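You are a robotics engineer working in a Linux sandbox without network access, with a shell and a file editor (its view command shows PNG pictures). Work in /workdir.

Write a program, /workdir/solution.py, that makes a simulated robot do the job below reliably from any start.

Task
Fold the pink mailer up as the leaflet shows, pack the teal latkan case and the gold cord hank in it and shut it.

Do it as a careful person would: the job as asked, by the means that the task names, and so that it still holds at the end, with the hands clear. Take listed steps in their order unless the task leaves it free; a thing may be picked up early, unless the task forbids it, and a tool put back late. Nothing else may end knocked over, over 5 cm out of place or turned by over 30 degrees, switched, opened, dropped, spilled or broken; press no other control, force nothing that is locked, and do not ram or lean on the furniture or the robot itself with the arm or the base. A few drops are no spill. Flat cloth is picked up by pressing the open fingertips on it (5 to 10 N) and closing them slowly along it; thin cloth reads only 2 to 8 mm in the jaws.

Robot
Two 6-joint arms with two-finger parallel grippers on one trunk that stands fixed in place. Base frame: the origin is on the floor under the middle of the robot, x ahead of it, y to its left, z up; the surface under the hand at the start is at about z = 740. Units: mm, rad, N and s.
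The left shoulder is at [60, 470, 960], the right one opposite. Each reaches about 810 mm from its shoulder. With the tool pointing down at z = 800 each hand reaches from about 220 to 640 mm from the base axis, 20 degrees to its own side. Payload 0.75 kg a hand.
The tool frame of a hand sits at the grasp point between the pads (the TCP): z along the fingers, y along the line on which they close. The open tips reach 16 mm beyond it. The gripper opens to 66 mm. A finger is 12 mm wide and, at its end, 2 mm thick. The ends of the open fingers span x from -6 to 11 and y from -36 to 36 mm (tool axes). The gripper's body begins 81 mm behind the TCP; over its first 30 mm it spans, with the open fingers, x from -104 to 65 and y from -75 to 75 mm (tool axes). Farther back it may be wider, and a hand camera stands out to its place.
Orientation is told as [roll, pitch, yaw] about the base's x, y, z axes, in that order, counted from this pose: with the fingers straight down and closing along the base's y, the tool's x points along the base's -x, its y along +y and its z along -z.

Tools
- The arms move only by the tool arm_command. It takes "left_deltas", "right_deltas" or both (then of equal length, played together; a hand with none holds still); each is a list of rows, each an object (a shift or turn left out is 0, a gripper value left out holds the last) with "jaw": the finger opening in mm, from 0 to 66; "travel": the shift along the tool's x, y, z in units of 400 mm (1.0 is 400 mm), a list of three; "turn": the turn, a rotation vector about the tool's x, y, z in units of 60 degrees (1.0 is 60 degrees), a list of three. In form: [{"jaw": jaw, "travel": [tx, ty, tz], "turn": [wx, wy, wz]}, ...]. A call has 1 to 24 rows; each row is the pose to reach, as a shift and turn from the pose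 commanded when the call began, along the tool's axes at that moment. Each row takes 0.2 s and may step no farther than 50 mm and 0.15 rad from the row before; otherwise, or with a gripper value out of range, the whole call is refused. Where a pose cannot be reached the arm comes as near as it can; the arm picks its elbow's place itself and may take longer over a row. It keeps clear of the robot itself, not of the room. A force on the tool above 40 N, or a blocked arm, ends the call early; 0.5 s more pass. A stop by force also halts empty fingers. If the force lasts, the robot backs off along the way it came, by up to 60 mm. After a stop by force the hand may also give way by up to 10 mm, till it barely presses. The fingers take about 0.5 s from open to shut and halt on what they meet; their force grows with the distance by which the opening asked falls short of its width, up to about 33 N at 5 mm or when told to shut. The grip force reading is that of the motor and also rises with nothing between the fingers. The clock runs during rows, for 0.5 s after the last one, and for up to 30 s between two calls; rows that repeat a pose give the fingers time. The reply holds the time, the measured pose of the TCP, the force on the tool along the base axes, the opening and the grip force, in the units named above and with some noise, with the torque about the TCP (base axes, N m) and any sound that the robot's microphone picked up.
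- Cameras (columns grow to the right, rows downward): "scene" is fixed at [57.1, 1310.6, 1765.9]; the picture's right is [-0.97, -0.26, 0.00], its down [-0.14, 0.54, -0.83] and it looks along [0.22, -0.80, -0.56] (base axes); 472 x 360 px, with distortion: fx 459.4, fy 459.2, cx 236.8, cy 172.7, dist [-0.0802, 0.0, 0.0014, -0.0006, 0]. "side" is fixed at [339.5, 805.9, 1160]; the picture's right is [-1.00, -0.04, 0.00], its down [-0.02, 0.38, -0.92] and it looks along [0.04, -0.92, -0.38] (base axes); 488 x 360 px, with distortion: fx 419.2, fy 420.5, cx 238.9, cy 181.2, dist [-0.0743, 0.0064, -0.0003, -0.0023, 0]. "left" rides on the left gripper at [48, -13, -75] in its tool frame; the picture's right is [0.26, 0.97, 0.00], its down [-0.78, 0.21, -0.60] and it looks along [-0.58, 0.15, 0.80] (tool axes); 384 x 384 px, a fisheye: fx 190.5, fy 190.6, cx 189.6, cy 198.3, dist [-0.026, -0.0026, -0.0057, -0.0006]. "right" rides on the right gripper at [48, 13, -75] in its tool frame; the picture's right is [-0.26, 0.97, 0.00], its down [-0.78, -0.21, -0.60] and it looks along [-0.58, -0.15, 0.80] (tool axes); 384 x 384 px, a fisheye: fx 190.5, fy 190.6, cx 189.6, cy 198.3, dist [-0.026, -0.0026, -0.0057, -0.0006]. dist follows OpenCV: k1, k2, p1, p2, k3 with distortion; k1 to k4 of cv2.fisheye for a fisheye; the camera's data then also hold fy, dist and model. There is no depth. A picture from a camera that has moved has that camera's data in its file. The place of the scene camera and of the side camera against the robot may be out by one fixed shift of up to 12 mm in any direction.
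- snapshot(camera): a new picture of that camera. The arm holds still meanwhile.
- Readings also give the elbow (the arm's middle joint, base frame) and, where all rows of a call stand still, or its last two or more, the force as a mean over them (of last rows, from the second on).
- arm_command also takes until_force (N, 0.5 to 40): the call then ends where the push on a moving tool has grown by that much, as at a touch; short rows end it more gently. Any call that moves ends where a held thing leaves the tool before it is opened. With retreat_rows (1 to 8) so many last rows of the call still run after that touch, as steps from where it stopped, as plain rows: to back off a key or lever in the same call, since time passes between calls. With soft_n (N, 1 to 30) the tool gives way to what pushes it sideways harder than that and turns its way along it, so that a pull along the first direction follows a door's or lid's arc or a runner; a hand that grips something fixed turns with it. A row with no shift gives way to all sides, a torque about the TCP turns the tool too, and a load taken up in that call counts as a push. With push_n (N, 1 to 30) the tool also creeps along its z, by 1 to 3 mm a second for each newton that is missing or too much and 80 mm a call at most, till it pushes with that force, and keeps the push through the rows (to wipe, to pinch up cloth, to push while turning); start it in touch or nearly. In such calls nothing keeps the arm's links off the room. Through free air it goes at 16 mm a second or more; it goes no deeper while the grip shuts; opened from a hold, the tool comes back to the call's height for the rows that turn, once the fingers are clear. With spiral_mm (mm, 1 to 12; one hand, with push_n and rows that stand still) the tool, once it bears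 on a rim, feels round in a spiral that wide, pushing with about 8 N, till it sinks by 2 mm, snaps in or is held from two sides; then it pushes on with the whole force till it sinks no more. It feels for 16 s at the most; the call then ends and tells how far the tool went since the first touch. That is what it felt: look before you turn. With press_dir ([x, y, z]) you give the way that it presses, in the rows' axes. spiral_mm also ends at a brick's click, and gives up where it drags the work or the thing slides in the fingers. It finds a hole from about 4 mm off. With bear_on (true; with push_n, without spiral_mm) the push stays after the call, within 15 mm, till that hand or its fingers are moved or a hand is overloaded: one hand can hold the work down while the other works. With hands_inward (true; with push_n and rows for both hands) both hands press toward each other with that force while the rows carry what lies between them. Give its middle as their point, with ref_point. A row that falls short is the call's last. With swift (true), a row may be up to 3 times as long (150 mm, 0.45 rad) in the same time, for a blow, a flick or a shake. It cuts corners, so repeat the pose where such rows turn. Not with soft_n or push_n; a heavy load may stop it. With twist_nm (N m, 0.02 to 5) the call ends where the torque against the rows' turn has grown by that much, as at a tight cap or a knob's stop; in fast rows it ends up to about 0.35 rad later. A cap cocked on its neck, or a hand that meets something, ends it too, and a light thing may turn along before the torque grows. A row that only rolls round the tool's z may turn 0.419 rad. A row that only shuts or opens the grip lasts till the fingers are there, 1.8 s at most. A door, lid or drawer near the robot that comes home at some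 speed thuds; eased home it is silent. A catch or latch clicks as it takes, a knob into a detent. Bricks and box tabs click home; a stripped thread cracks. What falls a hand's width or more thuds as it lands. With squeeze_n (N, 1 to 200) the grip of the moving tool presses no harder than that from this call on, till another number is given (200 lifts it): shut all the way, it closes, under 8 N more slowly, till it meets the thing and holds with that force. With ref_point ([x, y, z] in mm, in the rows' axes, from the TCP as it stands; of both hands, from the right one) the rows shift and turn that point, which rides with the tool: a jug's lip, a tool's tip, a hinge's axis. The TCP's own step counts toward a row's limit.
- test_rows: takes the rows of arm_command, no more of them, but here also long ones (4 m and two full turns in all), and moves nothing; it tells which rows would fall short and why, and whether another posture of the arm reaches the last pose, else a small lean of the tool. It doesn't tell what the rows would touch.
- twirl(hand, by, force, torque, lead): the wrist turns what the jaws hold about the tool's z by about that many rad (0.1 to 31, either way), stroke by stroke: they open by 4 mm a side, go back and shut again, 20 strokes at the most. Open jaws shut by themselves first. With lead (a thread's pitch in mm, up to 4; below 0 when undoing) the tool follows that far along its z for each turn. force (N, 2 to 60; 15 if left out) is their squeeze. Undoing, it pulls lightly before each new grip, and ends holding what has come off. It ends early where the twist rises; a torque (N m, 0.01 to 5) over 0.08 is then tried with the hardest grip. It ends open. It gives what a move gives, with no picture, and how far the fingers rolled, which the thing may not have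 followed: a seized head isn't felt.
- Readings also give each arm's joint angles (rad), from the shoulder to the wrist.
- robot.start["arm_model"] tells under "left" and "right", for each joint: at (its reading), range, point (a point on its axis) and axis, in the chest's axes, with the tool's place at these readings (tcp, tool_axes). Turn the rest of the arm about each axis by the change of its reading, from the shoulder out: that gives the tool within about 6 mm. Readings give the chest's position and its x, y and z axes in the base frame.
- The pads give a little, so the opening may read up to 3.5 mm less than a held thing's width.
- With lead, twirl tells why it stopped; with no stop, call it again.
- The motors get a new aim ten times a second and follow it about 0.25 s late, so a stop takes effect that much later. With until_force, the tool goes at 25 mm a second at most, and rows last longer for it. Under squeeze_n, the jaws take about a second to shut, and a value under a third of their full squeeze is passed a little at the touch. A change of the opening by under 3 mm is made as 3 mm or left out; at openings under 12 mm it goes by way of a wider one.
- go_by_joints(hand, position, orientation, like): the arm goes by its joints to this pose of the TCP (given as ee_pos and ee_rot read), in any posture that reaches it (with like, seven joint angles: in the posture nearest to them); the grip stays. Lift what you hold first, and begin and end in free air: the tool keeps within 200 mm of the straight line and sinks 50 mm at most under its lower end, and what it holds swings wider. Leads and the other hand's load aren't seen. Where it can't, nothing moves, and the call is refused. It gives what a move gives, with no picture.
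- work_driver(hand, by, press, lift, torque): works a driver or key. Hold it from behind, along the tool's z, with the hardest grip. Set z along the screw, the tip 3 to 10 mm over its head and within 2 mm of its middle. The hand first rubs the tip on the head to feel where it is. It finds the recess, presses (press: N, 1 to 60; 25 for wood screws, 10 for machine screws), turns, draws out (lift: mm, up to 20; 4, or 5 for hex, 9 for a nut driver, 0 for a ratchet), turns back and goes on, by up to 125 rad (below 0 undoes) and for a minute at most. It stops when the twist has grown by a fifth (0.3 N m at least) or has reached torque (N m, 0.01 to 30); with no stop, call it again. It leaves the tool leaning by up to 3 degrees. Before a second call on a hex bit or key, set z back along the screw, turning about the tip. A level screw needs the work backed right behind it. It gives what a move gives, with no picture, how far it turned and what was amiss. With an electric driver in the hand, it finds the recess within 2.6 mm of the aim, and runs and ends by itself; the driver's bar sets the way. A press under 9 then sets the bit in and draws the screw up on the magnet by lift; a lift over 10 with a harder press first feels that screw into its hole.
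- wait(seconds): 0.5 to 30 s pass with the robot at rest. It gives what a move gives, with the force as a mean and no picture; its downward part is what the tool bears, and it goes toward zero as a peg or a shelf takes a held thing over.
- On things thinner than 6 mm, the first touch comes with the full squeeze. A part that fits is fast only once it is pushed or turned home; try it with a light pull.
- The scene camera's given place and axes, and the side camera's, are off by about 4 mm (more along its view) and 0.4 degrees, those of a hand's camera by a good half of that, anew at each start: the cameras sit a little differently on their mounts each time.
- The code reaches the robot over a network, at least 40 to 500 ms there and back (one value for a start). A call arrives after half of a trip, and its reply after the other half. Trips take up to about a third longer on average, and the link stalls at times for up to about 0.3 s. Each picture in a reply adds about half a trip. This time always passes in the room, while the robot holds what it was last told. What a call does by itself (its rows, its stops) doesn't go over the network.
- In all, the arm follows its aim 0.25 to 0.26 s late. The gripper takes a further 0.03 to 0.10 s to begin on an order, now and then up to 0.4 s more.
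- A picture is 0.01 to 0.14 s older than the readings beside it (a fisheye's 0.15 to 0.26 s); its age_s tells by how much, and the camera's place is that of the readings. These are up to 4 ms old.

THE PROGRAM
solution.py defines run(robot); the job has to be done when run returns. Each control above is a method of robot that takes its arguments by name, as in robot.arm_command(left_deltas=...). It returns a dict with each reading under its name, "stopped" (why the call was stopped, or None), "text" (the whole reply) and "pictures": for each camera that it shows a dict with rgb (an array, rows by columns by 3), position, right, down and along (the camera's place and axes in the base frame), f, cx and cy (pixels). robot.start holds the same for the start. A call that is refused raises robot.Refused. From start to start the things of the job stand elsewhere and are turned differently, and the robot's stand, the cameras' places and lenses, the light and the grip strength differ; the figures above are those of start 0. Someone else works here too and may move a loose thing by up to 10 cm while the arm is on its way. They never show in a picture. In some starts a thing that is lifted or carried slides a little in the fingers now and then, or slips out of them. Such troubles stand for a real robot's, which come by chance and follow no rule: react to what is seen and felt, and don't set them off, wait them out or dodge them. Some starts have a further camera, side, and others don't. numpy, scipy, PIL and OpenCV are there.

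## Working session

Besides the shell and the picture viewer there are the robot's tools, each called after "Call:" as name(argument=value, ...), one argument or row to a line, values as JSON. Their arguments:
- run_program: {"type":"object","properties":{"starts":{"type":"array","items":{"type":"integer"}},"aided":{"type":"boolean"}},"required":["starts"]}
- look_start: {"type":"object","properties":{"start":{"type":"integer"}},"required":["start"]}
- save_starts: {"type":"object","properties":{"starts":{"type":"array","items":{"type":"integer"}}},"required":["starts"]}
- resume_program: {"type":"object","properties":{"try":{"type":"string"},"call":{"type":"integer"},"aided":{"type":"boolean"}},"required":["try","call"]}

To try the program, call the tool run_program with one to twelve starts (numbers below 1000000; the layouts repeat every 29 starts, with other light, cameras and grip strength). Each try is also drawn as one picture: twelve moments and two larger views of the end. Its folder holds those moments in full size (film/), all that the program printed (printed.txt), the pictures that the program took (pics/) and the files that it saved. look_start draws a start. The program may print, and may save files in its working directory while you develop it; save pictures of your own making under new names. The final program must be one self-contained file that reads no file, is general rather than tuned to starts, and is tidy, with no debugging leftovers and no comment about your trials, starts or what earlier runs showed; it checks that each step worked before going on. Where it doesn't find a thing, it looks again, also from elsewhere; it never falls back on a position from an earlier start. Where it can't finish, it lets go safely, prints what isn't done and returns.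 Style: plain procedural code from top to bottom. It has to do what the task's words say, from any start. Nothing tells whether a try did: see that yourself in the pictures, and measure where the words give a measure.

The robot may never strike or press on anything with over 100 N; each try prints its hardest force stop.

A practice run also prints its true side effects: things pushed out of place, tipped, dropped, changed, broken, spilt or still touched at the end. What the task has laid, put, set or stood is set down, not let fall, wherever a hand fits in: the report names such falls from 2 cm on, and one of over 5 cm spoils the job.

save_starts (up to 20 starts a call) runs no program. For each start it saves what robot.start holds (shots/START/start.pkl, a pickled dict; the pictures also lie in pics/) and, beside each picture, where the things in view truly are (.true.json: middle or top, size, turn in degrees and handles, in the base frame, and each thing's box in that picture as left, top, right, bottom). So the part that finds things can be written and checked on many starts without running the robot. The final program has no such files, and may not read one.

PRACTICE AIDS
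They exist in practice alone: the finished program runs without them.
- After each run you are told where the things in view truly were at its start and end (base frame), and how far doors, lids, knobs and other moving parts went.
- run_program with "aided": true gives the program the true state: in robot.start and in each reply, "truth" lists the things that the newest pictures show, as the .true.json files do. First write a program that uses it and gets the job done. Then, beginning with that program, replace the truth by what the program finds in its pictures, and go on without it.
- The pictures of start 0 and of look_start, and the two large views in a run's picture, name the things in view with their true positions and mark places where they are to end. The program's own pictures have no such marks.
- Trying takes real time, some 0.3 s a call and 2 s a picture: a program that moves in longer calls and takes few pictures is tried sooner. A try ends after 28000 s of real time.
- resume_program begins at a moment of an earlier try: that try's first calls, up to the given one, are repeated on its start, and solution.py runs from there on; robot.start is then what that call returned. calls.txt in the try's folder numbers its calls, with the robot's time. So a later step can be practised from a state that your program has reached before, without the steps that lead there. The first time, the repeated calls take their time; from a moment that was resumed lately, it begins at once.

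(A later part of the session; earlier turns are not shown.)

```bash
cd /workdir && cat src/fold.py
```

```text
from dev import *
from items import *
from itertools import product
class Failed(Exception): pass
def cs(a): return np.array([np.cos(np.radians(a)),np.sin(np.radians(a))])
def key(name,s): return name+'RL'[s>0]
def ang(n): return W['ang'][n]
def know(**a): W['ang'].update(a)
def expect(**a): W['ang'].update(a); W['unsure']|=set(a)
def wait(t): W['read']=W['robot'].wait(seconds=t)
def width(s): return W['read'][HAND[s]+'_grip_width']
BODY=np.array([(x,s*y,z) for x,y,z in ((65,27,-68),(32,38,-45),(30,60,-81),(-30,60,-81),(-104,24,-83)) for s in (1,-1)])
def can(h,p,R,bend=.3):
    a=W[h]; q,e=ik(a,p,R,a['q']+a['off']); q=q-a['off']
    x,y,z=(p+BODY@R.T).T; free=np.maximum(x-180,z-833).min()>8
    return free and e<1e-3 and (q>a['rng'][:,0]+.05).all() and (q<a['rng'][:,1]-.05).all() and q[2]>.45 and abs(q[4])>bend
def picture(h):
    cam=snap(h); keep(h,cam); return cam
def views(*hands):
    wait(.5); return [prepare(picture(h),*eye(h,joints(h))) for h in hands or HANDS]
def see(earlier=()):
    if fake(): W['unsure']=set(); return True
    V=W['views']=[*earlier,*views()]; unsure={n:ang(n) for n in HINGES if n in W['unsure']}
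    for reach in (24,120):
        b,a,fit=track(V,W['box'],W['ang'],unsure,reach); seen(b,a,fit,unsure)
        if fit>.6: W.update(box=b,ang=a,unsure=set()); return True
    return False
def eyes(spin=0): return (0,145,175,-10,20,spin,66)
def above(pose):
    b=W['box']; W['box']=np.r_[np.clip(b[:3],[290,-60,-.15],[400,60,.15]),b[3]]; P=[T(s,*pose) for s in (1,-1)]; W['box']=b
    return P
TOP=[eyes()]; FRONT=[(50,145,175,0,20,0,66)]; LID=[(0,145,215,-10,35,0,66),(0,145,175,-10,35,-50,66)]; HIGH=[(-20,190,215,-12,24,s,66) for s in (-30,10)]
def look(view=TOP):
    for i,poses in enumerate([view,HIGH,HIGH]):
        if i==2: W['unsure']=set(HINGES)
        V=[]
        for pose in poses:
            both(*[[p] for p in above(pose)])
            if pose is not poses[-1] and not fake(): V+=views()
        if see(V): return
    raise Failed('the mailer is not seen')
def retreat():
    for i in range(3):
        try:
            P={}
            for h in HANDS:
                p,R=aim(h); w=W['read'][h+'_grip_width']; jaw=min(w+24,66) if w>.8 and W['carrying']!=h else W[h]['jaw']; top=W['box'][3]+215
                q=p-R[:,2]*np.clip(top-p[2],0,60); P[h]=route(h,[(p,R,jaw)]*3+[(q,R,jaw,12),(np.r_[q[:2],max(q[2],top)],R,jaw)])
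                while len(P[h])>3 and not can(h,*P[h][-1][:2],0): P[h].pop()
            play(P)
            for h,(p,R,*_) in zip(HANDS,above((-20,190,215,-12,24,0))):
                a=W[h]; q0=a['q']+a['off']; q1=ik(a,p,R,a['home'])[0]
                play({h:[(*fk(a,q),None,np.zeros(3)) for q in np.linspace(q0,q1,int(np.abs(q1-q0).max()/.08)+2)]})
            return
        except Trouble as e: print('TROUBLE in retreat',e)
    raise Failed('the hands are stuck')
def achieve(what,done,act,hinges=(),tries=4,view=TOP):
    for i in range(tries):
        if done(): return
        print('\nSTAGE',what,i)
        try: act(i); view and look(view)
        except Trouble as e: print('TROUBLE',what,e); retreat(); W['unsure']|=set(hinges); set_aside(); look(view or TOP)
    if not done(): raise Failed(what)
def down(x,y,z,yaw=0,jaw=66,step=25):
    R=rv([0,0,np.radians(yaw)])@R0; return (np.array([x,y,W['box'][3]-HALF+z])-R@tip(0,0),R,jaw,step)
def calibrate(poses):
    V=[]
    for p in poses: both(*[[w] for w in p]); wait(.5); V+=[(h,joints(h),picture(h),W['read'][h+'_grip_width']) for h in HANDS]
    if not bundle(V,W['box']): raise Trouble('the pictures disagree')
    return V
def survey():
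    for i in range(4):
        y0=W['box'][1]/2
        try: return calibrate([[([x,y0+s*y,z],deg(s*e[0],e[1],s*e[2]),66) for s in (1,-1)] for x,y,z,e in ((370,140,930,(-15,10,0)),(390,130,860,(-15,5,-35)),(330,140,880,(-5,-10,30)))])
        except Trouble: both(*[[([330,s*170,1000],R0,66)] for s in (1,-1)]); W['box']=find_blank(views())
    raise Failed('the mailer is not found')
def gauge(i):
    place(310,0,slack=2.5); V=calibrate([[T(s,*p,66) for s in (1,-1)] for p in [(0,145,175,-10,20,0),(-10,110,40,-15,5,30),(70,110,120,0,0,0),(10,130,110,-10,10,-80)]]); b=W['box'].copy()
    P=lambda z,st=25,F=0:(0,110,z,0,10,0,0,0,st,(0,0,-F))
    mv(0,P(60),P(9),P(2.5,3),*[P(2.5,3,9)]*3); wait(.5); touches=[(h,joints(h)) for h in HANDS]; rep('touch',(1,0),(-1,0)); mv(0,P(5),P(60)); look()
    W['gauged']=np.linalg.norm(W['box'][:2]-b[:2])<10 and bundle(V,b,touches,(3,3)); sync()
def spot(s,goal,u,v,lu,lv):
    b0=W['box'].copy()
    for p in sorted(product((u,25,45,80,-30),(v,80,145,190),(lu,10,-10,-20),(lv,5,25)),key=lambda p:np.abs(np.subtract(p,(u,v,lu,lv)))@[1,.7,3,2]):
        ok=True
        for b in (goal,b0[:3]):
            W['box'][:3]=b; ok=ok and all(can(HAND[s],*T(s,p[0],p[1],z,p[2],p[3])[:2]) for z in (-10,100))
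        if ok: return p
    raise Trouble('the mailer is out of reach')
def drag(goal,u,v,lu,lv):
    b0=W['box'].copy(); P={s:spot(s,goal,u,v,lu,lv) for s in (1,-1)}; Q=lambda s,z,st=25,F=0:(*P[s][:2],z,*P[s][2:],0,0,0,st,(0,0,-F))
    mv2(*[[Q(s,100),Q(s,9),Q(s,2,4),Q(s,2,4,11)] for s in (1,-1)]); L=[];Rr=[]
    for t in np.linspace(0,1,12)[1:]:
        W['box'][:3]=b0[:3]+t*(np.array(goal)-b0[:3]); L.append(T(1,*Q(1,2,10,11))); Rr.append(T(-1,*Q(-1,2,10,11)))
    both(L,Rr); rep('pulled',(1,0),(-1,0)); mv2(*[[Q(s,4),Q(s,100)] for s in (1,-1)])
def place(x,y,u=0,v=110,lu=0,lv=15,slack=1,yaw=0):
    for i in range(5):
        if (np.abs(W['box'][:3]-[x,y,yaw])<np.array([6,9,.05])*slack).all(): return
        drag([*((x,y)+5*unit((x,y)-W['box'][:2])),yaw],u,v,lu,lv); look()
    raise Trouble('the mailer does not follow')
def hold(s,u,v,lu=0,lv=20,spin=0,push=(0,0,-16)):
    mv(s,(u,v,100,lu,lv,spin,0),(u,v,9,lu,lv,spin,0),(u,v,2.8,lu,lv,spin,0,0,4),(u,v,2.8,lu,lv,spin,0,0,4,push)); W['held']=(u,v,100,lu,lv,spin,0)
    rep('hold',(s,0))
def unhold(s): mv(s,W['held'][:2]+(5,)+W['held'][3:],W['held'],(0,150,110,0,15,W['held'][5],0))
def park(s,*spins): mv(s,*[(15,150,125,0,15,sp,0) for sp in spins or (0,)])
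def flap_pose(u,v,out,side=0,lu=0):
    c,n=cs(out)
    return lambda xz,lv=12,st=6,j=30,F=(0,0): (u-n*xz[0],v+c*xz[0],xz[1]+1.4,-n*(lv-4)+lu,c*lv+side,out,j,1,st,(-n*F[0],c*F[0],F[1]))
def lift_edge(s,names,P,L,first,n):
    mv(s,P((L+10,100),12,25),P((L+10,6),12,25),P((L+6,-1.4),12,4,30,(0,-4)),P((L-1,-1.4),12,3,30,(-.4*n,-4)),P((L-1,-1.4),12,3,30,(-1.2*n,-4)),P((L-1,-1.4),12,3,30,(-n,0)),
       *[P((L-1)*cs(a)-[0,1.4],12,8,30,-n*np.interp(a,[20,45],[1,.5])*cs(a)+n/5*cs(a+90)) for a in (1.5,3,4.5,6,7.5,9,11,13,15.5,18,21,24,*range(27,first+1,4))]); rep('lifted',(s or 1,1),(-s or -1,0))
    mv(s,*[P((L+14)*cs(a),12,12) for a in np.linspace(first-10,8,5)]); expect(**dict.fromkeys(names,18)); see(); rep('free')
def sweep(P,L,last,d,jaw=30,lean=28,force=2,first=8):
    path=[]
    for a in range(first,last+1,4):
        xz=L*cs(a)-d*cs(max(a,72)); path.append(P((xz[0],max(xz[1],1) if a<90 else xz[1]),np.interp(a,[72,150],[12,lean]),8,np.interp(a,[60,110],[jaw,30]),force*np.interp(a,[15,40,90,180],[0,.6,1,1.6])*cs(a+90)))
    return path
def lift(s,k,P,L,first):
    for n in (8.5,10,11.5):
        if ang(k)<11: lift_edge(s,[k],P,L,first,n)
def back_ear(s,i):
    k=key('bear',s); P=flap_pose(84,90,0); L=51
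    place(308,-3,slack=2); park(s); hold(-s,30,48,0,14); first=8 if ang(k)<30 else int(ang(k)-12)//4*4; flat=ang(k)<11; lift(s,k,P,L,56)
    if ang(k)>=11:
        path=sweep(P,L,184,14.3,first=first)
        if not flat: mv(s,*enter(P,L,path,first))
        mv(s,*path[::2],path[-1]); rep('over',(s,1),(-s,0)); wait(6+8*i)
        mv(s,*[p[:8]+(14,) for p in path[:-29:-4]],P((L+4)*cs(65),12,14)); expect(**{k:88})
    mv(s,P((L*.8,100),12,25)); unhold(-s)
def enter(P,L,path,first):
    if first>16: return [path[0][:2]+(100,)+path[0][3:8],path[0]]
    return [P((L+14,100),12,25,path[0][6]),P((L+14)*cs(8),12,20,path[0][6]),path[0]]
def ear_grip(s,a,jaw,back=0,step=8,push=(0,0,0),tilt=12):
    RB=boxframe(W['box'])[1]; Q=rv([0,-np.radians(a),0])@rv([-s*np.radians(tilt),0,0])
    R=RB@Q@rv([0,np.radians(W['grip'][0]),0])@rv([0,0,W['grip'][1]*s])@R0
    return (B(56.5,s*90,1.4)+RB@Q@[38,0,32]+RB@[-.35*back,0,back],R,jaw,step,RB@np.array(push))
def raise_back(s,a0,a1,rel=38,spin=0,push=0):
    h=HAND[s]; W['grip']=(rel,np.radians(spin))
    go(h,ear_grip(s,a0,56,60,25),ear_grip(s,a0,56,0,15)); go(h,ear_grip(s,a0,0)); rep('gripped',(s,0))
    go(h,ear_grip(s,a0,0,0,8,(0,0,-push)),*[ear_grip(s,a,0,0,8,(0,0,-push)) for a in np.linspace(a0,a1,12)]); rep('raised',(s,0),(-s,0))
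def leave_back(s,a1,a0):
    h=HAND[s]
    if a0!=a1: go(h,*[ear_grip(s,a,0) for a in np.linspace(a1,a0,6)])
    go(h,ear_grip(s,a0,56)); go(h,ear_grip(s,a0,56,70,25)); rep('left')
def back_set(i):
    place(304,-5,slack=1.2); hold(1,-8,44,-15,17); raise_back(-1,ang('back'),90+4*i,36,0,4); wait(15); leave_back(-1,90+4*i,56); park(-1); unhold(1); expect(back=43)
def front_ear(s,dwell=14):
    def P(a,r=33,z=44,j=56,st=9): return (-62+r*cs(a)[1],90+r*cs(a)[0],z,-8,10,90,j,-1,st)
    H=lambda lu:(-20,30,2.8,lu,20,0,0,0,4,(-2,0,-16))
    place(383,0,0,120,0,15,2); park(s,90); hold(-s,-20,30,0,20,0,(0,0,-16)); mv(-s,H(-15))
    mv(s,P(-32,38,110,56,25),P(-32,38,44,56,20),*[P(a) for a in range(-15,91,15)]); mv(-s,H(0)); rep('half',(s,-1))
    mv(s,P(105),P(120),*[(-35.5,62,44,-8,10,90,j,-1,6) for j in (44,32,25,25)]); rep('pushed',(s,-1),(-s,0)); wait(dwell)
    mv(s,*[(u,62,44,-8,10,90,j,1,6) for u,j in ((-60,34),(-59,44),(-58,54),(-57,62),(-57,62),(-63,62))],(-66,62,110,-8,10,90,62,1,25)); expect(**{key('fear',s):88})
    unhold(-s); park(s,0)
def front_lift(i,first=45):
    place(382,2,-5,105,-5,12,1.2,-.07); park(1,0,90); L=62; N=9+min(i,3)
    def P(xz,st=8,F=(0,0),side=0,turn=8):
        return (-56.5-xz[0]-5*cs(max(turn,0))[1],18+5*cs(side)[0],xz[1]+1.4-5*cs(side)[1],-8,side,90+turn,66,1,st,(-F[0],.25*F[0],F[1]))
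    H=lambda n,z=2.8,F=19:(17,19,z,0,28,0,0,0,4,(-.6*n,-.2*n,-F))
    def up(a,n=N,side=0,turn=8): return P((L-1)*cs(a)-[0,1.4],8,-n*cs(a)+2*cs(a+90),side,turn)
    mv2([P((L+10,100),25),P((L+10,6),25)],[H(0,60,0)[:8]+(25,),H(0,9,0)[:8]+(15,)])
    for l,r in [(P((L+6,-1.4),4,(0,-4)),H(0,2.8,0)),(P((L+3,-1.4),4,(0,-4)),H(0))]: mv2([l],[r])
    K=((.4,4),(.8,4),(1.1,4),(1.1,2),(1,0)); mv2([P((L-1,-1.4),3,(-k*N,-z)) for k,z in K],[H(k*N) for k,z in K]); rep('pushed',(1,1),(-1,0))
    mv(1,*[up(a) for a in (1.5,3,4.5,6,7.5,9)]); rep('lifted',(1,1))
    mv(1,*[up(9,N,sd) for sd in range(2,21,2)]); rep('rolled',(1,1))
    mv(1,*[up(9,N,20,t) for t in range(6,-7,-2)]); rep('turned',(1,1))
    for A in ((11,13,15.5,18,21,24),range(27,first+1,3)):
        n=[N*np.interp(a,[20,45],[1,.5]) for a in A]
        mv2([up(a,k,20,-6) for a,k in zip(A,n)],[H(k) for k in n]); rep('lifted',(1,1),(-1,0))
    mv2([P((L+14)*cs(a),12,(0,0),20,0) for a in np.linspace(first-10,20,3)],[H(0)]); expect(front=14); rep('free')
    mv2([(-130,45,60,-8,20,90,66),(-110,80,110,-8,10,90,66)],[(17,19,3,0,28,0,0),(17,40,40,0,24,0,0),(0,150,110,0,15,0,0)]); park(1,90,0)
def front_wall(i):
    place(384,2,-5,105,-5,12,1.8,-.05); park(1,0,90); last=144; first=max(int(ang('front')-16)//4*4,8)
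    P=flap_pose(-56.5,42,90,18); path=sweep(P,62,last,21,66,18,5.5,first)
    hold(-1,17,37,0,20,0,(-4,0,-18)); mv(1,*enter(P,62,path,first))
    for part in (path[:4],path[4:-14:2],path[-14::2]+path[-1:]):
        if part: mv(1,*part); rep('sweep',(1,1),(-1,0))
    wait(20); rep('held',(1,1))
    mv(1,*[p[:8]+(14,) for p in path[:-14:-4]],P((18,46),14,14,50),P((26,60),12,14,60),P((26,100),12,25,60)); expect(front=86); unhold(-1); park(1,90,0)
def chain(s): return ang(key('top',s))+ang(key('inner',s))
def lift_inner(s,i):
    place(360,3,0,120,0,15,1.5); park(s); hold(-s,12,34,0,18,0,(0,-2,-16)); P=flap_pose(6,160,0); lift(s,key('inner',s),P,63,59); mv(s,P((77,100),12,25)); unhold(-s)
def set_tops(u=6):
    place(360,3,0,120,0,15,1.5); LR=((1,1),(-1,1)); P=flap_pose(u,160,0); first=[int(np.clip(chain(s)-12,8,72))//4*4 for s in (1,-1)]; paths=[sweep(P,63,76,24,first=f) for f in first]
    mv2(*[enter(P,63,p,f) for p,f in zip(paths,first)]); mv2(*[p[::2]+p[-1:] for p in paths])
    Q=lambda v,z,lv,j,F=0,H=0,st=6:(u,v,z,0,lv,0,j,-1,st,(0,-H,-F))
    mv(0,Q(143,25,8,28),Q(143,8,8,28),Q(143,4,8,28,0,0,3),Q(143,4,8,21,0,2),Q(142,4,8,21,0,4),Q(141,4,8,21,0,6),Q(141,4,8,21,0,6)); rep('centred',*LR); know(innerL=60,innerR=60,topL=14,topR=14); see()
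    mv(0,Q(141.5,2.8,6,21,14,6))
    mv(0,*[Q(142,2.8,lv,j,15,H) for lv,j,H in ((4,20,6),(-3,19,7),(-10,18,10),(-17,15,14),(-23,12,18)) for _ in range(4)]); rep('pushed',*LR)
    wait(20); rep('dwell',*LR)
    mv(0,Q(142,2.8,-23,14,10,0),Q(140,2.8,-15,28,6),Q(138,3,-5,44,2),Q(136,8,2,54)); mv(0,Q(136,30,5,56,st=15),Q(136,100,5,56,st=25)); know(innerL=6,innerR=6); expect(topL=72,topR=72)
def need(name,lo,hi=999):
    if not lo<=ang(name)<=hi: raise Trouble(f'{name} is {ang(name)}')
def hold_back(s):
    raise_back(s,ang('back'),91,60,-179,12); expect(back=88); a=91
    for i in range(3):
        see(); e=88.5-ang('back')
        if abs(e)<1.5: break
        a+=e; go(HAND[s],ear_grip(s,a,0,0,8,(0,0,-12))); expect(back=88.5); rep('trim',(s,0))
def deep(lv,j,ask=None,F=0,z=26,u=-20,lu=-20): return (u,94.8,z,lu,lv,0,j,1,6,(0,0,-F),ask)
def pinch_side(s):
    mv(s,deep(22,32,z=32,u=-36,lu=-9),deep(12,32,z=32,u=-34,lu=-13),deep(4,33,z=29,u=-26,lu=-18),deep(-4,34)); rep('deep',(s,1))
    mv(s,*[deep(-5,28,24,2,24)]*2,*[deep(-6,23,14,2,24)]*2)
    for i in range(8):
        mv(s,*[deep(-6,max(width(s)-4,10),0,2,24)]*4); rep('toggle',(s,1))
        if width(s)<11: break
    else: raise Trouble('a side wall does not fold in')
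    mv(s,*[deep(-5,10,0,0)]*2); know(**{key('outer',s):90,key('top',s):85,key('inner',s):95,key('fear',s):90,key('bear',s):90})
def ratchet(s):
    for i in range(6):
        mv(s,*[deep(-4,10,9.5,0,28)]*3,deep(5,10,9.5,0,28)); mv(s,*[deep(5,10,0,0,28)]*4,*[deep(-6,10,0,4+2*(i>2),27)]*2); rep('stroke',(s,1))
        if fake(): W['clicks']+=2
        if W['clicks']>=2: return
def take_side(s,F=0):
    mv(s,(-40,110,130,-15,10,0,30),deep(5,14,30,0,72,-34),deep(0,14,30,0,28)); mv(s,*[deep(-1,10,0,0,28)]*4,deep(-1,10,0,F,28)); rep('holding',(s,1))
    if not 6<width(s)<12 and not fake(): raise Trouble('the side wall is not gripped')
def free_side(s):
    mv(s,*[deep(0,10,9.5,0,28)]*3,deep(3,18,30,0,28)); mv(s,deep(5,18,30,0,60,-32),(-40,110,130,-15,10,0,30))
def rim(lean,j,F=0,z=54,st=8): return (-31-lean/60*(z-54),90,z,-lean,0,0,j,0,st,(0,-F/10,-F))
def take_rim(s,lean=38,F=12):
    mv(s,(-70,170,150,-15,10,0,30),rim(lean,30,0,90,25),rim(lean,30)); mv(s,*[rim(lean,0)]*4,rim(lean,0,F)); rep('rim',(s,0))
    if not 6<width(s)<12 and not fake(): raise Trouble('the side wall is not gripped')
def free_rim(s,lean=38): mv(s,*[rim(lean,30)]*3,rim(lean,30,0,75),(-50,135,85,-lean,4,0,30),(-60,160,115,-10,10,0,30))
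def shift(x,y,s=1):
    for i in range(3):
        if (np.abs(W['box'][:3]-[x,y,0])<[14,20,.12]).all(): return
        b0=W['box'].copy(); take_rim(s,24,0); path=[]
        for t in np.linspace(0,1,9)[1:]: W['box'][:3]=b0[:3]+t*([x,y,0]-b0[:3]); path.append(T(s,*rim(24,0)))
        go(HAND[s],*path); rep('shifted',(s,0)); free_rim(s,24); look()
def wall_pose(v,z,lv,jaw,F=(0,0),f=1,st=6): return (-30,93.3+v,z,np.interp(lv,[5,20],[-12,-8]),lv,0,jaw,f,st,(0,*F))
def raise_outer(s,last=80,dwell=10):
    f0=np.clip(ang(key('top',s))+ang(key('inner',s)),78,95)
    def P(a,j=0,r=38,F=0,st=8):
        f=min(max(f0,a+62),116); return (-34,*((93.3,1.4)+63*cs(a)+r*cs(f)),-12,90-f,0,j,0,st,(0,*F*cs(a+90)))
    mv(s,P(0,44,125,0,25),P(0,44,75,0,25),P(0,44)); mv(s,*[P(0)]*4); rep('gripped',(s,0),(-s,0))
    mv(s,*[P(a,0,38,3) for a in range(4,last+1,4)]); rep('raised',(s,0),(-s,0)); wait(dwell)
    mv(s,*[P(a) for a in np.linspace(last,44,6)],*[P(44,40)]*3,P(44,40,80,0,15)); mv(s,eyes()); expect(**{key('outer',s):43})
def roll(s):
    P=wall_pose
    mv(s,P(110,90,45,60,st=25),P(88,32,45,60,st=20),P(44,31,45,60,st=8)); rep('straddle',(s,1))
    mv(s,P(30,40,45,60),P(12,45,45,60),P(3.5,44,45,60)); rep('upright',(s,1))
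    mv(s,P(3.5,38,38,62),P(3.5,33,30,62),P(3.5,32,22,62)); rep('over',(s,1))
    mv(s,*[P(np.interp(j,[20,56],[1.5,3]),32,22,j) for j in range(56,27,-4)]); rep('hooked',(s,1)); know(**{key('outer',s):90,key('top',s):80,key('inner',s):80})
def left_outer(i):
    place(360,3,0,120,0,15,2); park(1); hold(-1,12,34,0,18,0,(0,-2,-15)); raise_outer(1); unhold(-1)
def left_wall(i):
    if ang('outerL')>84: take_side(1); ratchet(1)
    else:
        park(-1,0,-90,-179); hold_back(-1); roll(1); pinch_side(1); ratchet(1)
        mv(1,*[deep(-4,10,9.5,0,28)]*3,deep(3,10,9.5,0,28)); mv(1,*[deep(3,10,0,0,28)]*4); leave_back(-1,91,91); park(-1,-179,-90,0)
    free_side(1); know(front=89); expect(back=89,outerL=90)
def right_wall(i):
    shift(366,3); take_side(1,8); see()
    if ang('outerR')>84: take_side(-1)
    else:
        if ang('outerR')<30: raise_outer(-1); see(); need('outerR',30)
        roll(-1); pinch_side(-1)
    ratchet(-1); free_side(0); expect(outerR=90)
def spy(it,x,y,z,yaw=0):
    h=HAND[it['side']]; go(h,down(x,y,z,yaw)); found=blobs(views(h)[0],it,W['box'][3]) if not fake() else [(0,x-30,y,90,0,0)]; print('blob',np.array(found[:1]))
    return found[0] if found else (99,x,y,0)
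def find_item(it):
    s=it['side']
    for x,y in (it.get('at',(390,s*320)),(400,s*240),(470,s*400),(300,s*400),(300,s*240)):
        for i in range(3):
            odd,x1,y1,yaw=spy(it,np.clip(x+40+10*i,300,500),s*np.clip(s*y+15*i,170,470),170)[:4]
            if odd>7: break
            miss=np.hypot(x1-x,y1-y); x,y=x1,y1
            if odd<1 and miss<70: it.update(at=(x,y),yaw=yaw); return
    raise Trouble(f'the {it["name"]} is not found')
def grab(it):
    s=it['side']; h=HAND[s]; z=it['height']-10
    for i in range(4):
        find_item(it); x,y=it['at']; yaw=s*((s*(it['yaw']-90)+110)%180-110); odd,x1,y1,turn=spy(it,*(x,y)+(20+8*i)*cs(yaw),110,yaw)[:4]
        if (odd>1.3 or np.hypot(x1-x,y1-y)>15) and not fake(): continue
        x,y=x1,y1; yaw+=(turn-yaw)%180-90
        go(h,down(x,y,70,yaw),down(x,y,z+15,yaw),down(x,y,z,yaw,66,5)); go(h,*[down(x,y,z,yaw,0)]*6,squeeze_n=12); rep('gripped',(s,0))
        if holds(s): W['carrying']=h; return x,y,z,yaw
        go(h,*[down(x,y,z,yaw)]*3,down(x,y,110,yaw),squeeze_n=200)
    raise Trouble(f'the {it["name"]} cannot be gripped')
def holds(s): return 38<width(s)<52 or fake()
def set_down(it,x,y,yaw,z0):
    s=it['side']; h=HAND[s]; z=it['height']-10; it['at']=x,y
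    go(h,down(x,y,z0,yaw,0,15),down(x,y,z0,0,0),down(x,y,z+9,0,0,15),down(x,y,z,0,0,4)); rep('moved',(s,0)); W['carrying']=None
    go(h,*[down(x,y,z)]*3,down(x,y,110),squeeze_n=200)
def set_aside():
    for it in (CASE,HANK):
        s=it['side']; h=HAND[s]
        if W['carrying']==h and holds(s): set_down(it,380,s*330,0,150)
    W['carrying']=None; play({h:route(h,[aim(h)]) for h in HANDS},squeeze_n=200)
def clear_item(it):
    s=it['side']; h=HAND[s]; find_item(it); c,n=np.abs(cs(it['yaw'])); it['clear']=s*it['at'][1]-23*n-it['length']/2*c>265
    if it['clear']: return
    x,y,z,yaw=grab(it); go(h,down(x,y,z+9,yaw,0,5)); set_down(it,np.clip(x,340,410),s*max(s*y,320),yaw,z+9)
def packed(it,below):
    if fake(): return it.get('fake')
    found=[(odd,*inbox([x,y,0])[:2]) for v in W['views'] for odd,x,y,*_ in blobs(v,it,W['box'][3]+below)]; print('packed?',np.array(sorted(found)[:3]))
    return any(odd<5 and abs(u)<45 and abs(v)<65 for odd,u,v in found)
def pack(it,below,lean=20,at=20):
    s=it['side']; h=HAND[s]; shift(370,3); mv(-s,(-20,200,175,-10,20,0,66)); x,y,z,yaw=grab(it); it['fake']=1
    low=below+z+13; A=lambda d,j=0,st=15:(at-d*cs(lean)[1],0,low+d*cs(lean)[0],-lean,0,-90,j,0,st)
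    for leg in ([down(x,y,40,yaw,0,10)],[down(x,y,120,yaw,0),T(s,-30,220,130,-lean/2,0,-90,0)],[T(s,*A(115,0,25))]):
        go(h,*leg)
        if not holds(s): raise Trouble(f'the {it["name"]} has slipped out')
    rep('above',(s,0))
    mv(s,A(15),A(0,0,5),A(0)); rep('down',(s,0)); print(tru().get(it['name']))
    W['carrying']=None; mv(s,*[A(0,52)]*3,squeeze_n=200); mv(s,A(15,52,5),A(115,52),(-30,170,140,-10,5,-45,52),(-30,170,140,0,10,0,52)); rep('packed')
def front_pose(z,j,F=0,st=25,back=0): return (-57-back,22+.23*(z-42),z,-1,13,90,j,0,st,(0,0,-F))
def hold_front(s):
    P=front_pose
    mv(s,(-75,190,130,0,10,0,30),(-75,190,130,0,10,90,30),P(100,30,back=20),P(80,30),P(42,30,0,12)); mv(s,*[P(42,0)]*4,P(42,0,8)); rep('front held',(s,0))
def free_front(s):
    P=front_pose
    mv(s,*[P(43,26)]*3,P(80,26,0,15),P(100,26,back=20),(-75,190,130,0,10,90,30),(-75,190,140,0,10,0,40))
def lid_pose(s,uz,lean,jaw,f=0,F=0,st=8,v=35,lv=14,ask=None):
    RB=boxframe(W['box'])[1]; R=RB@rv([0,-np.radians(lean),0])@rv([-s*np.radians(lv),0,0])@rv([0,0,-s*np.pi/2])@R0
    return (B(uz[0],s*v,uz[1])-R@tip(f*s,jaw),R,jaw if ask is None else ask,st,np.array([0,0,-F]))
HINGE=np.array([56.5,64.3]); RIDGE=HINGE+[0,109.6]
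def on_rim(z,F=0,st=25): return (-36,91.5+.5*(z-66),z,0,33,0,0,0,st,(0,0,-F))
def press_rim(s): mv(s,on_rim(115),on_rim(75),on_rim(66,0,4),on_rim(66,13))
def over_lid(s): mv(s,(-40,190,200,0,10,-90,40),(10,110,250,-5,14,-90,40))
def break_tuck(s,last=114):
    h=HAND[s]; P=lambda f,j,d=28,st=8:lid_pose(s,on_tuck(lam,f,d),min(lam+f,74),j,1,0,st,41+.3*d,19)
    shift(378,3); f0=ang('tuck'); lam=max(ang('lid'),0); take_rim(-s); over_lid(s); G=lambda f,j,d=28,st=8:lid_pose(s,on_tuck(lam,f,d,0),lam+f,j,0,0,st,41+.3*d,19)
    go(h,G(f0,40,72,20),G(f0,40)); go(h,*[G(f0,0)]*4); rep('gripped',(s,0))
    if not 1<width(s)<5 and not fake(): raise Trouble('the flap is not gripped')
    know(tuck=74); go(h,*[G(f,0) for f in np.linspace(f0,74-lam,9)[1:]]); rep('bent',(s,0),(-s,0)); know(tuck=last)
    go(h,*[P(74-lam,j) for j in (10,20,30)],*[P(f,34) for f in np.linspace(78-lam,last,7)]); rep('over',(s,s),(-s,0)); wait(4); expect(lid=lam,tuck=60)
    go(h,*[P(f,34) for f in np.linspace(last,62,6)],G(56,34),G(56,34,80,15),G(30,34,90,15)); mv(s,(-40,190,220,0,10,-90,40),(-30,190,200,0,10,-45,40)); free_rim(-s)
def on_tuck(lam,f,d,off=1.4): return HINGE+109.6*cs(90+lam)+d*cs(90+lam+f)+off*cs(lam+f)
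def vee(s,lam,f,F=0,r=88,d=37):
    a=on_tuck(lam,f,d); b=HINGE+r*cs(90+lam)+1.4*cs(lam); e=b-a
    return lid_pose(s,b,np.degrees(np.arctan2(e[1],e[0])),np.hypot(*e),1,F,6)
def fold_tuck(s,lam):
    def P(f,d=37,st=8): return lid_pose(s,on_tuck(lam,f,d),lam+np.interp(f,[30,90,120],[8,0,-6]),np.interp(f,[90,120],[62,44]),-1,np.interp(f,[40,70,100,120],[0,3,3,0]),st)
    f0=max(ang('tuck')-22,15); go(HAND[s],P(f0,72,15),*[P(f) for f in np.linspace(f0,90,8)]); rep('swept',(s,-s)); know(tuck=120)
    go(HAND[s],*[P(f) for f in range(100,121,5)],*[vee(s,lam,120)]*3)
def wing(s,last=166,dwell=15,w=38):
    def G(a,j,z=137,st=8,f=0,lu=0,spin=None,off=0):
        uv=np.array([56.5,82])+w*cs(a+90)+off*cs(a); return (*uv,z,lu,-.45*lu,a-90 if spin is None else spin,j,f,st)
    shift(376,3); hold_front(-s); see(); a0=np.clip(ang(key('wing',s)),0,80)
    mv(s,(-20,190,190,0,5,0,40),(56.5,190,185,0,0,-90,40),G(a0,40,185,15),G(a0,40)); mv(s,*[G(a0,0)]*4); rep('gripped',(s,0))
    if not 1<width(s)<4 and not fake(): raise Trouble('the wing is not gripped')
    mv(s,*[G(a,0,spin=a-90+min(a-a0,10)) for a in np.arange(85,a0,-5)[::-1]]); rep('twist',(s,0),(-s,0))
    Q=lambda a,j=40:G(a,j,135,8,1,np.interp(a,[85,140],[0,-22]),np.interp(a,[85,140],[5,-15]),np.interp(a,[85,150],[1.4,6]))
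    mv(s,*[Q(85,j) for j in (10,20,30,40)],*[Q(a) for a in np.linspace(90,last,10)]); rep('over',(s,1),(-s,0)); wait(dwell); rep('dwell')
    mv(s,*[Q(a) for a in np.linspace(last,85,6)],G(85,40,135,8,1,0,5,12),G(85,40,185,15,1,0,5,12),(-30,170,190,0,10,0,40)); expect(**{key('wing',s):91}); free_front(-s)
def shut_lid(s):
    h=HAND[s]; P=lambda lam,F,lean,jaw:lid_pose(s,HINGE+r*cs(90+lam)+1.4*cs(lam),lean,jaw,1,F,6)
    lam=max(ang('lid'),0); pinched=lam<25
    if pinched: shift(378,3); take_rim(-s)
    else: press_rim(-s)
    over_lid(s)
    if ang('tuck')<70: fold_tuck(s,lam)
    else: p,R=vee(s,lam,ang('tuck'))[:2]; go(h,(p-70*R[:,2],R,66),(p,R,66,8),*[vee(s,lam,f) for f in np.linspace(ang('tuck'),120,6)],*[vee(s,lam,120)]*2)
    rep('vee',(s,s),(-s,0)); expect(lid=lam,tuck=122); see(); need('tuck',105)
    if pinched:
        know(lid=34); go(h,*[vee(s,a,120,np.interp(a-lam,[0,6],[0,3])) for a in np.linspace(lam,38,12)]); rep('lid',(s,s),(-s,0)); free_rim(-s)
        press_rim(-s); lam=36
        rep('rim',(-s,0)); expect(lid=lam,tuck=125); see(); need('tuck',105)
    p,R=where(h); t=inbox(p+R@tip(1,width(s)))[::2]-HINGE; r=np.hypot(*t); a0=np.degrees(np.arctan2(-t[0],t[1]))+1; print('r',r,'a0',a0); lean=np.degrees(np.arctan2(*(boxframe(W['box'])[1].T@R[:,2]*[1,1,-1])[::2]))
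    know(lid=68); go(h,*[P(a,2,lean+a-a0,W[h]['jaw']) for a in np.linspace(a0,69,8)]); rep('lid',(s,s),(-s,0)); know(tuck=100)
    go(h,P(69,2,28,42),P(70,2,16,50),P(72,2,6,60)); rep('opened',(s,s)); know(lid=90,tuck=90)
    go(h,*[P(a,3,6,60) for a in (80,80,85,85,88,88,90,90)],*[P(90,10,6,60)]*3); rep('press',(s,s),(-s,0))
    go(h,P(90,0,6,60),P(80,0,6,60)); mv(s,(-20,35,130,0,10,-90,60),(-20,200,160,0,10,-45,60)); mv(-s,on_rim(68),on_rim(130)); expect(lid=91,tuck=89)
def opening(robot):
    devbegin(robot); eyes_begin(); W.update(ang=dict.fromkeys(HINGES,0.),unsure=set(),clicks=0,carrying=None,gauged=False)
    W['box']=find_blank([prepare(robot.start['pictures'][h],*eye(h,joints(h))) for h in HANDS]); rep('found')
    for h in HANDS: home(h,[350,SIDE[h]*200,900],R0)
    survey(); sync(); clear_items()
    achieve('the hands are not gauged',lambda:W['gauged'],gauge)
def clear_items():
    for it in (CASE,HANK): it['clear']=False; achieve(f'the {it["name"]} is in the way',lambda:it['clear'],lambda i:clear_item(it),view=None)
    look()
def closing():
    for s in (1,-1): achieve('a wing is not folded',lambda:ang(key('wing',s))>78,lambda i:wing(s,166,15+5*i),[key('wing',s)],view=LID)
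    achieve('the flap is not folded',lambda:ang('tuck')>50,lambda i:break_tuck(1),['lid','tuck'],view=LID)
    achieve('the lid is not shut',lambda:ang('lid')>82,lambda i:shut_lid(1),['lid','tuck'],view=LID); wait(5); rep('end')
def part1():
    for s in (1,-1): achieve('a back ear is not folded',lambda:ang(key('bear',s))>78,lambda i:back_ear(s,i),[key('bear',s)])
    achieve('the back wall is not up',lambda:ang('back')>38,back_set,['back'])
    achieve('the front wall is not lifted',lambda:ang('front')>=8,front_lift,['front'],7)
    achieve('the front wall is not up',lambda:ang('front')>83.5,front_wall,['front'],view=FRONT)
    for s in (1,-1): achieve('a front ear is not folded',lambda:ang(key('fear',s))>72,lambda i:front_ear(s,14+5*i),[key('fear',s)],view=FRONT)
def part2():
    clear_items(); CH=lambda *sides:[key(n,s) for s in sides for n in ('outer','top','inner')]
    for s in (1,-1): achieve('a side wall is not lifted',lambda:chain(s)>=11,lambda i:lift_inner(s,i),[key('inner',s)])
    achieve('the side walls are not creased',lambda:min(ang('topL'),ang('topR'))>45,lambda i:set_tops(),CH(1,-1))
    achieve('the left wall is not raised',lambda:ang('outerL')>30,left_outer,CH(1))
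    for s,act in ((1,left_wall),(-1,right_wall)):
        W['clicks']=0; achieve('a side wall is not locked',lambda:W['clicks']>=2 and ang(key('outer',s))>84,act,['back']+CH(s))
def part3():
    for it,below in ((CASE,2.8),(HANK,20.8)): achieve(f'the {it["name"]} is not packed',lambda:packed(it,below),lambda i:pack(it,below))
    closing()
def job(robot): opening(robot); part1(); part2(); part3()
def guarded(f,*a):
    import traceback,time; t=time.time(); tolog()
    try: f(*a); say('DONE',W['robot'].n,W.get('clicks'),round(time.time()-t))
    except BaseException as e:
        print(traceback.format_exc()); say('FAILED',W['robot'].n,repr(e)[:150],[x.name for x in traceback.extract_tb(e.__traceback__)][2:6],round(time.time()-t))
```

```bash
cd /workdir && cat solution.py && cat src/dev.py && wc src/*.py && cat d2.py dr.sh
```

```text
import sys; sys.path.insert(0,'/workdir/src')
from fold import *
def run(robot): guarded(job,robot)
import pickle,os
from calib import *
np.set_printoptions(precision=1,suppress=True,linewidth=200)
SHORT={'front wall':'front','back wall':'back','lid':'lid','tuck flap':'tuck'}
for s,k in (('left','L'),('right','R')):
    for a,b in (('front ear','fear'),('back ear','bear'),('outer wall','outer'),('wall top','top'),('inner wall','inner'),('lid wing','wing')): SHORT[s+' '+a]=b+k
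def tru(r=None):
    t=(r or W['read']).get('truth') or []; t=t['things'] if isinstance(t,dict) else t
    return {x['name']:x for x in t}
def tbox(r=None):
    T=tru(r); m=T['pink mailer']; y=np.radians(m['yaw']+90); A=[];Bb=[]
    for n,p in (('left outer wall',(0,93.3)),('right outer wall',(0,-93.3)),('front wall',(-56.5,0)),('back wall',(56.5,0))):
        if 'pink mailer '+n in T: A.append(p);Bb.append(T['pink mailer '+n]['pivot'][:2])
    if len(A)==4:
        A=np.array(A);Bb=np.array(Bb); c=Bb.mean(0); Bb=Bb-c; y2=np.arctan2((A[:,0]*Bb[:,1]-A[:,1]*Bb[:,0]).sum(),(A*Bb).sum()); return np.r_[c,y2]
    return np.array([m['centre'][0],m['centre'][1],y])
def tang(r=None):
    W.setdefault('tang',{}).update({SHORT[n[12:]]:t['now'] for n,t in tru(r).items() if 'now' in t and n[12:] in SHORT}); return W['tang']
def fake(): return isinstance(W['robot'].r,Fake)
def sync():
    if tru(): W['delta']=W['box'][:3]-tbox(); print('delta',W['delta']*[1,1,57.3])
def seen(b,a,fit,unsure):
    if 'pink mailer' not in tru(): return print(f'  see fit {fit:.2f}',b[:3]*[1,1,57.3],{h:round(a[h]) for h in unsure})
    t=tang(); print(f'  see#{W["robot"].n} fit {fit:.2f}',(b[:3]-tbox()-W.get('delta',0))*[1,1,57.3],' '.join(f"{h}{'*'*(h in unsure)}={t[h]:.0f}{a[h]-t[h]:+.0f}" for h in t if abs(a[h]-t[h])>3.5 or h in unsure))
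def keep(c,cam):
    import inspect; tag='/'.join(f.function for f in inspect.stack()[1:8] if f.function not in ('picture','views','see','look','run','job','<module>','<listcomp>')); os.makedirs('shots',exist_ok=True)
    pickle.dump(dict(cam=cam,name=c,tag=tag,q=joints(c),ang=dict(tang()),est=dict(W['ang']),unsure=set(W['unsure']),box=W['box'].copy(),tbox=tbox() if 'pink mailer' in tru() else None,truth=tru(),W={k:W.get(k) for k in ('left','right','delta')},read=W['read']),open(f'shots/{W["robot"].n}.pkl','wb'))
def B(u,v,z=0):
    o,R=boxframe(W['box']); return o+R@np.array([u,v,z-HALF])
def inbox(p):
    o,R=boxframe(W['box']); return R.T@(p-o)+[0,0,HALF]
def tip(f,jaw): return np.array([2.5,f*jaw/2,17.])
def T(s,u,v,z,lu=0,lv=0,spin=0,jaw=0,f=0,step=25,push=(0,0,0),ask=None):
    """tool pose of the hand on side s, given for the left side and mirrored"""
    R=boxframe(W['box'])[1]@rv(np.radians([-lv*s,lu,0]))@rv([0,0,np.radians(spin*s)])@R0
    return (B(u,v*s,z)-R@tip(f*s,jaw),R,jaw if ask is None else ask,step,boxframe(W['box'])[1]@(np.array(push)*[1,s,1]))
HAND={1:'left',-1:'right'}
def mv(s,*pts,**kw): return go(HAND[s],*[T(s,*p) for p in pts],**kw) if s else mv2(pts,**kw)
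def mv2(L,Rr=None,**kw): return both([T(1,*p) for p in L],[T(-1,*p) for p in (Rr or L)],**kw)
def rep(tag,*hs):
    if isinstance(W['robot'].r,Fake): return print('#',W['robot'].n,tag,end='; ')
    mark(); r=W['read']; s=f'#{W["robot"].n} {tag}:'
    for sd,f in hs:
        h=HAND[sd]; p,R=where(h); j=r[h+'_grip_width']; s+=f' {h[0]} tip{inbox(p+R@tip(f*sd,j))} e{p-aim(h)[0]} F{np.array(r[h+"_force"])} j{j}'
    m=tru().get('pink mailer'); A={k:round(v) for k,v in tang().items()}; a=' '.join(f'{k}={v}' for k,v in sorted(A.items()) if v!=W.get('said',{}).get(k,0))
    if m: b=tbox(); s+=f' box({b[0]:.0f},{b[1]:.0f},{np.degrees(b[2]):.1f})'+(f' z{m["centre"][2]:.0f} tilt{m.get("tilt")}' if m.get('tilt') or m['centre'][2]>742.5 else '')
    print(s,a,W.pop('heard','')); W['said']=A
class Counted:
    def __init__(s,r,n): s.r=r; s.n=n; s.start=r.start; s.Refused=r.Refused
    def __getattr__(s,k):
        def f(**kw):
            r=getattr(s.r,k)(**kw); s.n+=1
            if 'left_ee_pos' in r: W['read']=r if r.get('truth') or not W['read'].get('truth') else {**r,'truth':W['read']['truth']}
            for l in r['text'].split('\n'):
                if any(w in l for w in ('sound','heard','short','click','thud','reach','near')): W['heard']=W.get('heard','')+f' [{s.n}: {l[:150]}]'
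            W['clicks']=W.get('clicks',0)+sum(l.count('click') for l in r['text'].split('\n') if l.startswith('heard'))
            W['last']=r; mark()
            return r
        return f
def tolog():
    import sys; sys.stdout=open('log.txt','w',buffering=1)
def say(*a):
    import sys; print(*a); print(*a,file=sys.__stdout__)
def devbegin(robot): W.clear(); begin(Counted(robot,0)); W['check']=True
def resume(robot,run,n):
    import glob
    W.update(pickle.load(open(glob.glob(f'/workdir/runs/{run}*')[0]+f'/st/{n}.pkl','rb'))); W['robot']=Counted(robot,n); W['check']=True
def mark():
    os.makedirs('st',exist_ok=True); pickle.dump({k:v for k,v in W.items() if k not in('robot','last','views')},open(f'st/{W["robot"].n}.pkl','wb'))
# ---- clearance checker
def hand_boxes(jaw):
    w=max(jaw/2+42,56); Bx=[('rail',(-30,30),(-w,w),(-112,-81)),('d405',(-104,-30),(-24,24),(-135,-83)),('eye',(30,65),(-13-14,13+14),(-95,-68)),('motor',(-35,35),(-35,35),(-235,-112))]
    for s in (1,-1):
        for x,y,z in (((-27,32),(7,38),(-81,-63)),((-27,32),(6,31),(-63,-45)),((-20,18),(4,23),(-45,-25))): Bx.append(('fing',x,tuple(sorted(s*(jaw/2+np.array(y)))),z))
    return [b[0] for b in Bx],np.array([b[1:] for b in Bx],float)
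def cloud(Bx):
    P=[]
    for b in Bx:
        g=np.stack(np.meshgrid(*[np.linspace(a,c,int((c-a)/18)+2) for a,c in b]),-1).reshape(-1,3); P.append(g)
    return np.vstack(P)
def bdist(P,Bx):
    d=np.abs(P[:,None]-Bx.mean(2))-(Bx[:,:,1]-Bx[:,:,0])/2
    return np.linalg.norm(np.maximum(d,0),axis=2)+np.minimum(d.max(2),0)
def panel_points():
    out={}
    for n,p in PANELS.items():
        Q=p['poly']; lo,hi=Q.min(0),Q.max(0); G=[(u,v,0) for u in np.arange(lo[0],hi[0],14) for v in np.arange(lo[1],hi[1],14) if cv2.pointPolygonTest(Q[:,:2].astype(np.float32),(u,v),False)>=0]
        out[n]=np.vstack([G]+[np.linspace(a,b,int(np.linalg.norm(b-a)/10)+2) for a,b in zip(Q,np.roll(Q,-1,0))])
    return out
PP=panel_points()
def check(paths):
    n=max(len(p) for p in paths.values()); worst={}; q={h:W[h]['q']+W[h]['off'] for h in HANDS}; jaw={h:W[h]['jaw'] for h in HANDS}
    PX=None
    if 'box' in W:
        F=frames(W['ang']); o,RB=boxframe(W['box']); PX=np.vstack([o+(PP[k]@F[k][0].T+F[k][1])@RB.T for k in PP]); PN=[k for k in PP for _ in PP[k]]
    def note(k,d,i):
        if d<worst.get(k,(1e9,))[0]: worst[k]=(round(float(d),2 if 'q4' in k else None),i)
    for i in range(n):
        S={}
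        for h in HANDS:
            if h in paths:
                p,R,j=paths[h][min(i,len(paths[h])-1)][:3]; jaw[h]=jaw[h] if j is None else j; q[h],e=ik(W[h],p,R,q[h]); note(h[0]+' q4',abs(q[h][4]),i)
            else: p,R=aim(h)
            S[h]=(p,R,*hand_boxes(jaw[h]))
        if i%2 and i<n-1: continue
        for h in paths:
            p,R,N,Bx=S[h]; C=p+cloud(Bx)@R.T; note(h[0]+' table',C[:,2].min()-740,i); note(h[0]+' platform',np.maximum(C[:,0]-180,C[:,2]-833).min(),i)
            p2,R2,N2,B2=S[HANDS[1-HANDS.index(h)]]; D=bdist((C-p2)@R2,B2); note('hands '+N2[D.min(0).argmin()],D.min(),i)
            if PX is not None:
                D=bdist((PX-p)@R,Bx); a,b=np.unravel_index(D.argmin(),D.shape); note(f'{h[0]} {N[b]}-{PN[a]}',D.min(),i)
    bad={k:v for k,v in worst.items() if v[0]<(.3 if 'q4' in k else 12 if 'hands' in k else -20 if any('fing-'+w in k for w in ('inner','outer','top')) else 0 if 'fing' in k else 3)+W.get('margin',0)*(.01 if 'q4' in k else 1)}
    if bad: print(f'\n   near at #{W["robot"].n+1} of {n} rows:',bad)
CHECK[0]=check
class Fake:
    """kinematic stand-in for dry runs"""
    Refused=Exception
    def __init__(s,start): s.start=start
    def arm_command(s,**kw):
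        r=dict(W['read']); r['stopped']=None; r['text']=''
        for h in HANDS:
            q=np.zeros(7); q[J6]=W[h]['q']; r[h+'_joint angles']=q; r[h+'_grip_width']=W[h]['jaw']
        return r
    def wait(s,**kw): return s.arm_command()
    def snapshot(s,camera): return dict(s.arm_command(),pictures={camera:None})
   53   184  3415 src/calib.py
  124   646  8187 src/dev.py
  400  1660 27923 src/fold.py
   18    44  1216 src/items.py
   26    73  1305 src/kin.py
   40   107  2530 src/model.py
   74   268  4026 src/motion.py
  102   411  7224 src/track.py
  837  3393 55826 total
from dry import *
setup(); W['box']=np.array([366,3,0,741.4]); W['ang']=dict.fromkeys(HINGES,90.); know(lid=0,tuck=0); look(); W['margin']=8
look(LID); print('\nBREAK'); break_tuck(1); look(LID); print('\nSHUT'); shut_lid(1); look(LID); print('\nRETRY'); know(lid=50,tuck=85); look(LID); shut_lid(1)
python3 dry.py; grep -E "near|Error|TROUBLE" /tmp/dry/log.txt | sed -E "s/'//g; s/  +/ /g" | cut -c1-150 | grep -v -E "^ near at #[0-9]+ of [0-9]+ rows: \{(. fing-[a-zA-Z]+: \([-0-9, ]+\),? ?)+\}"
```

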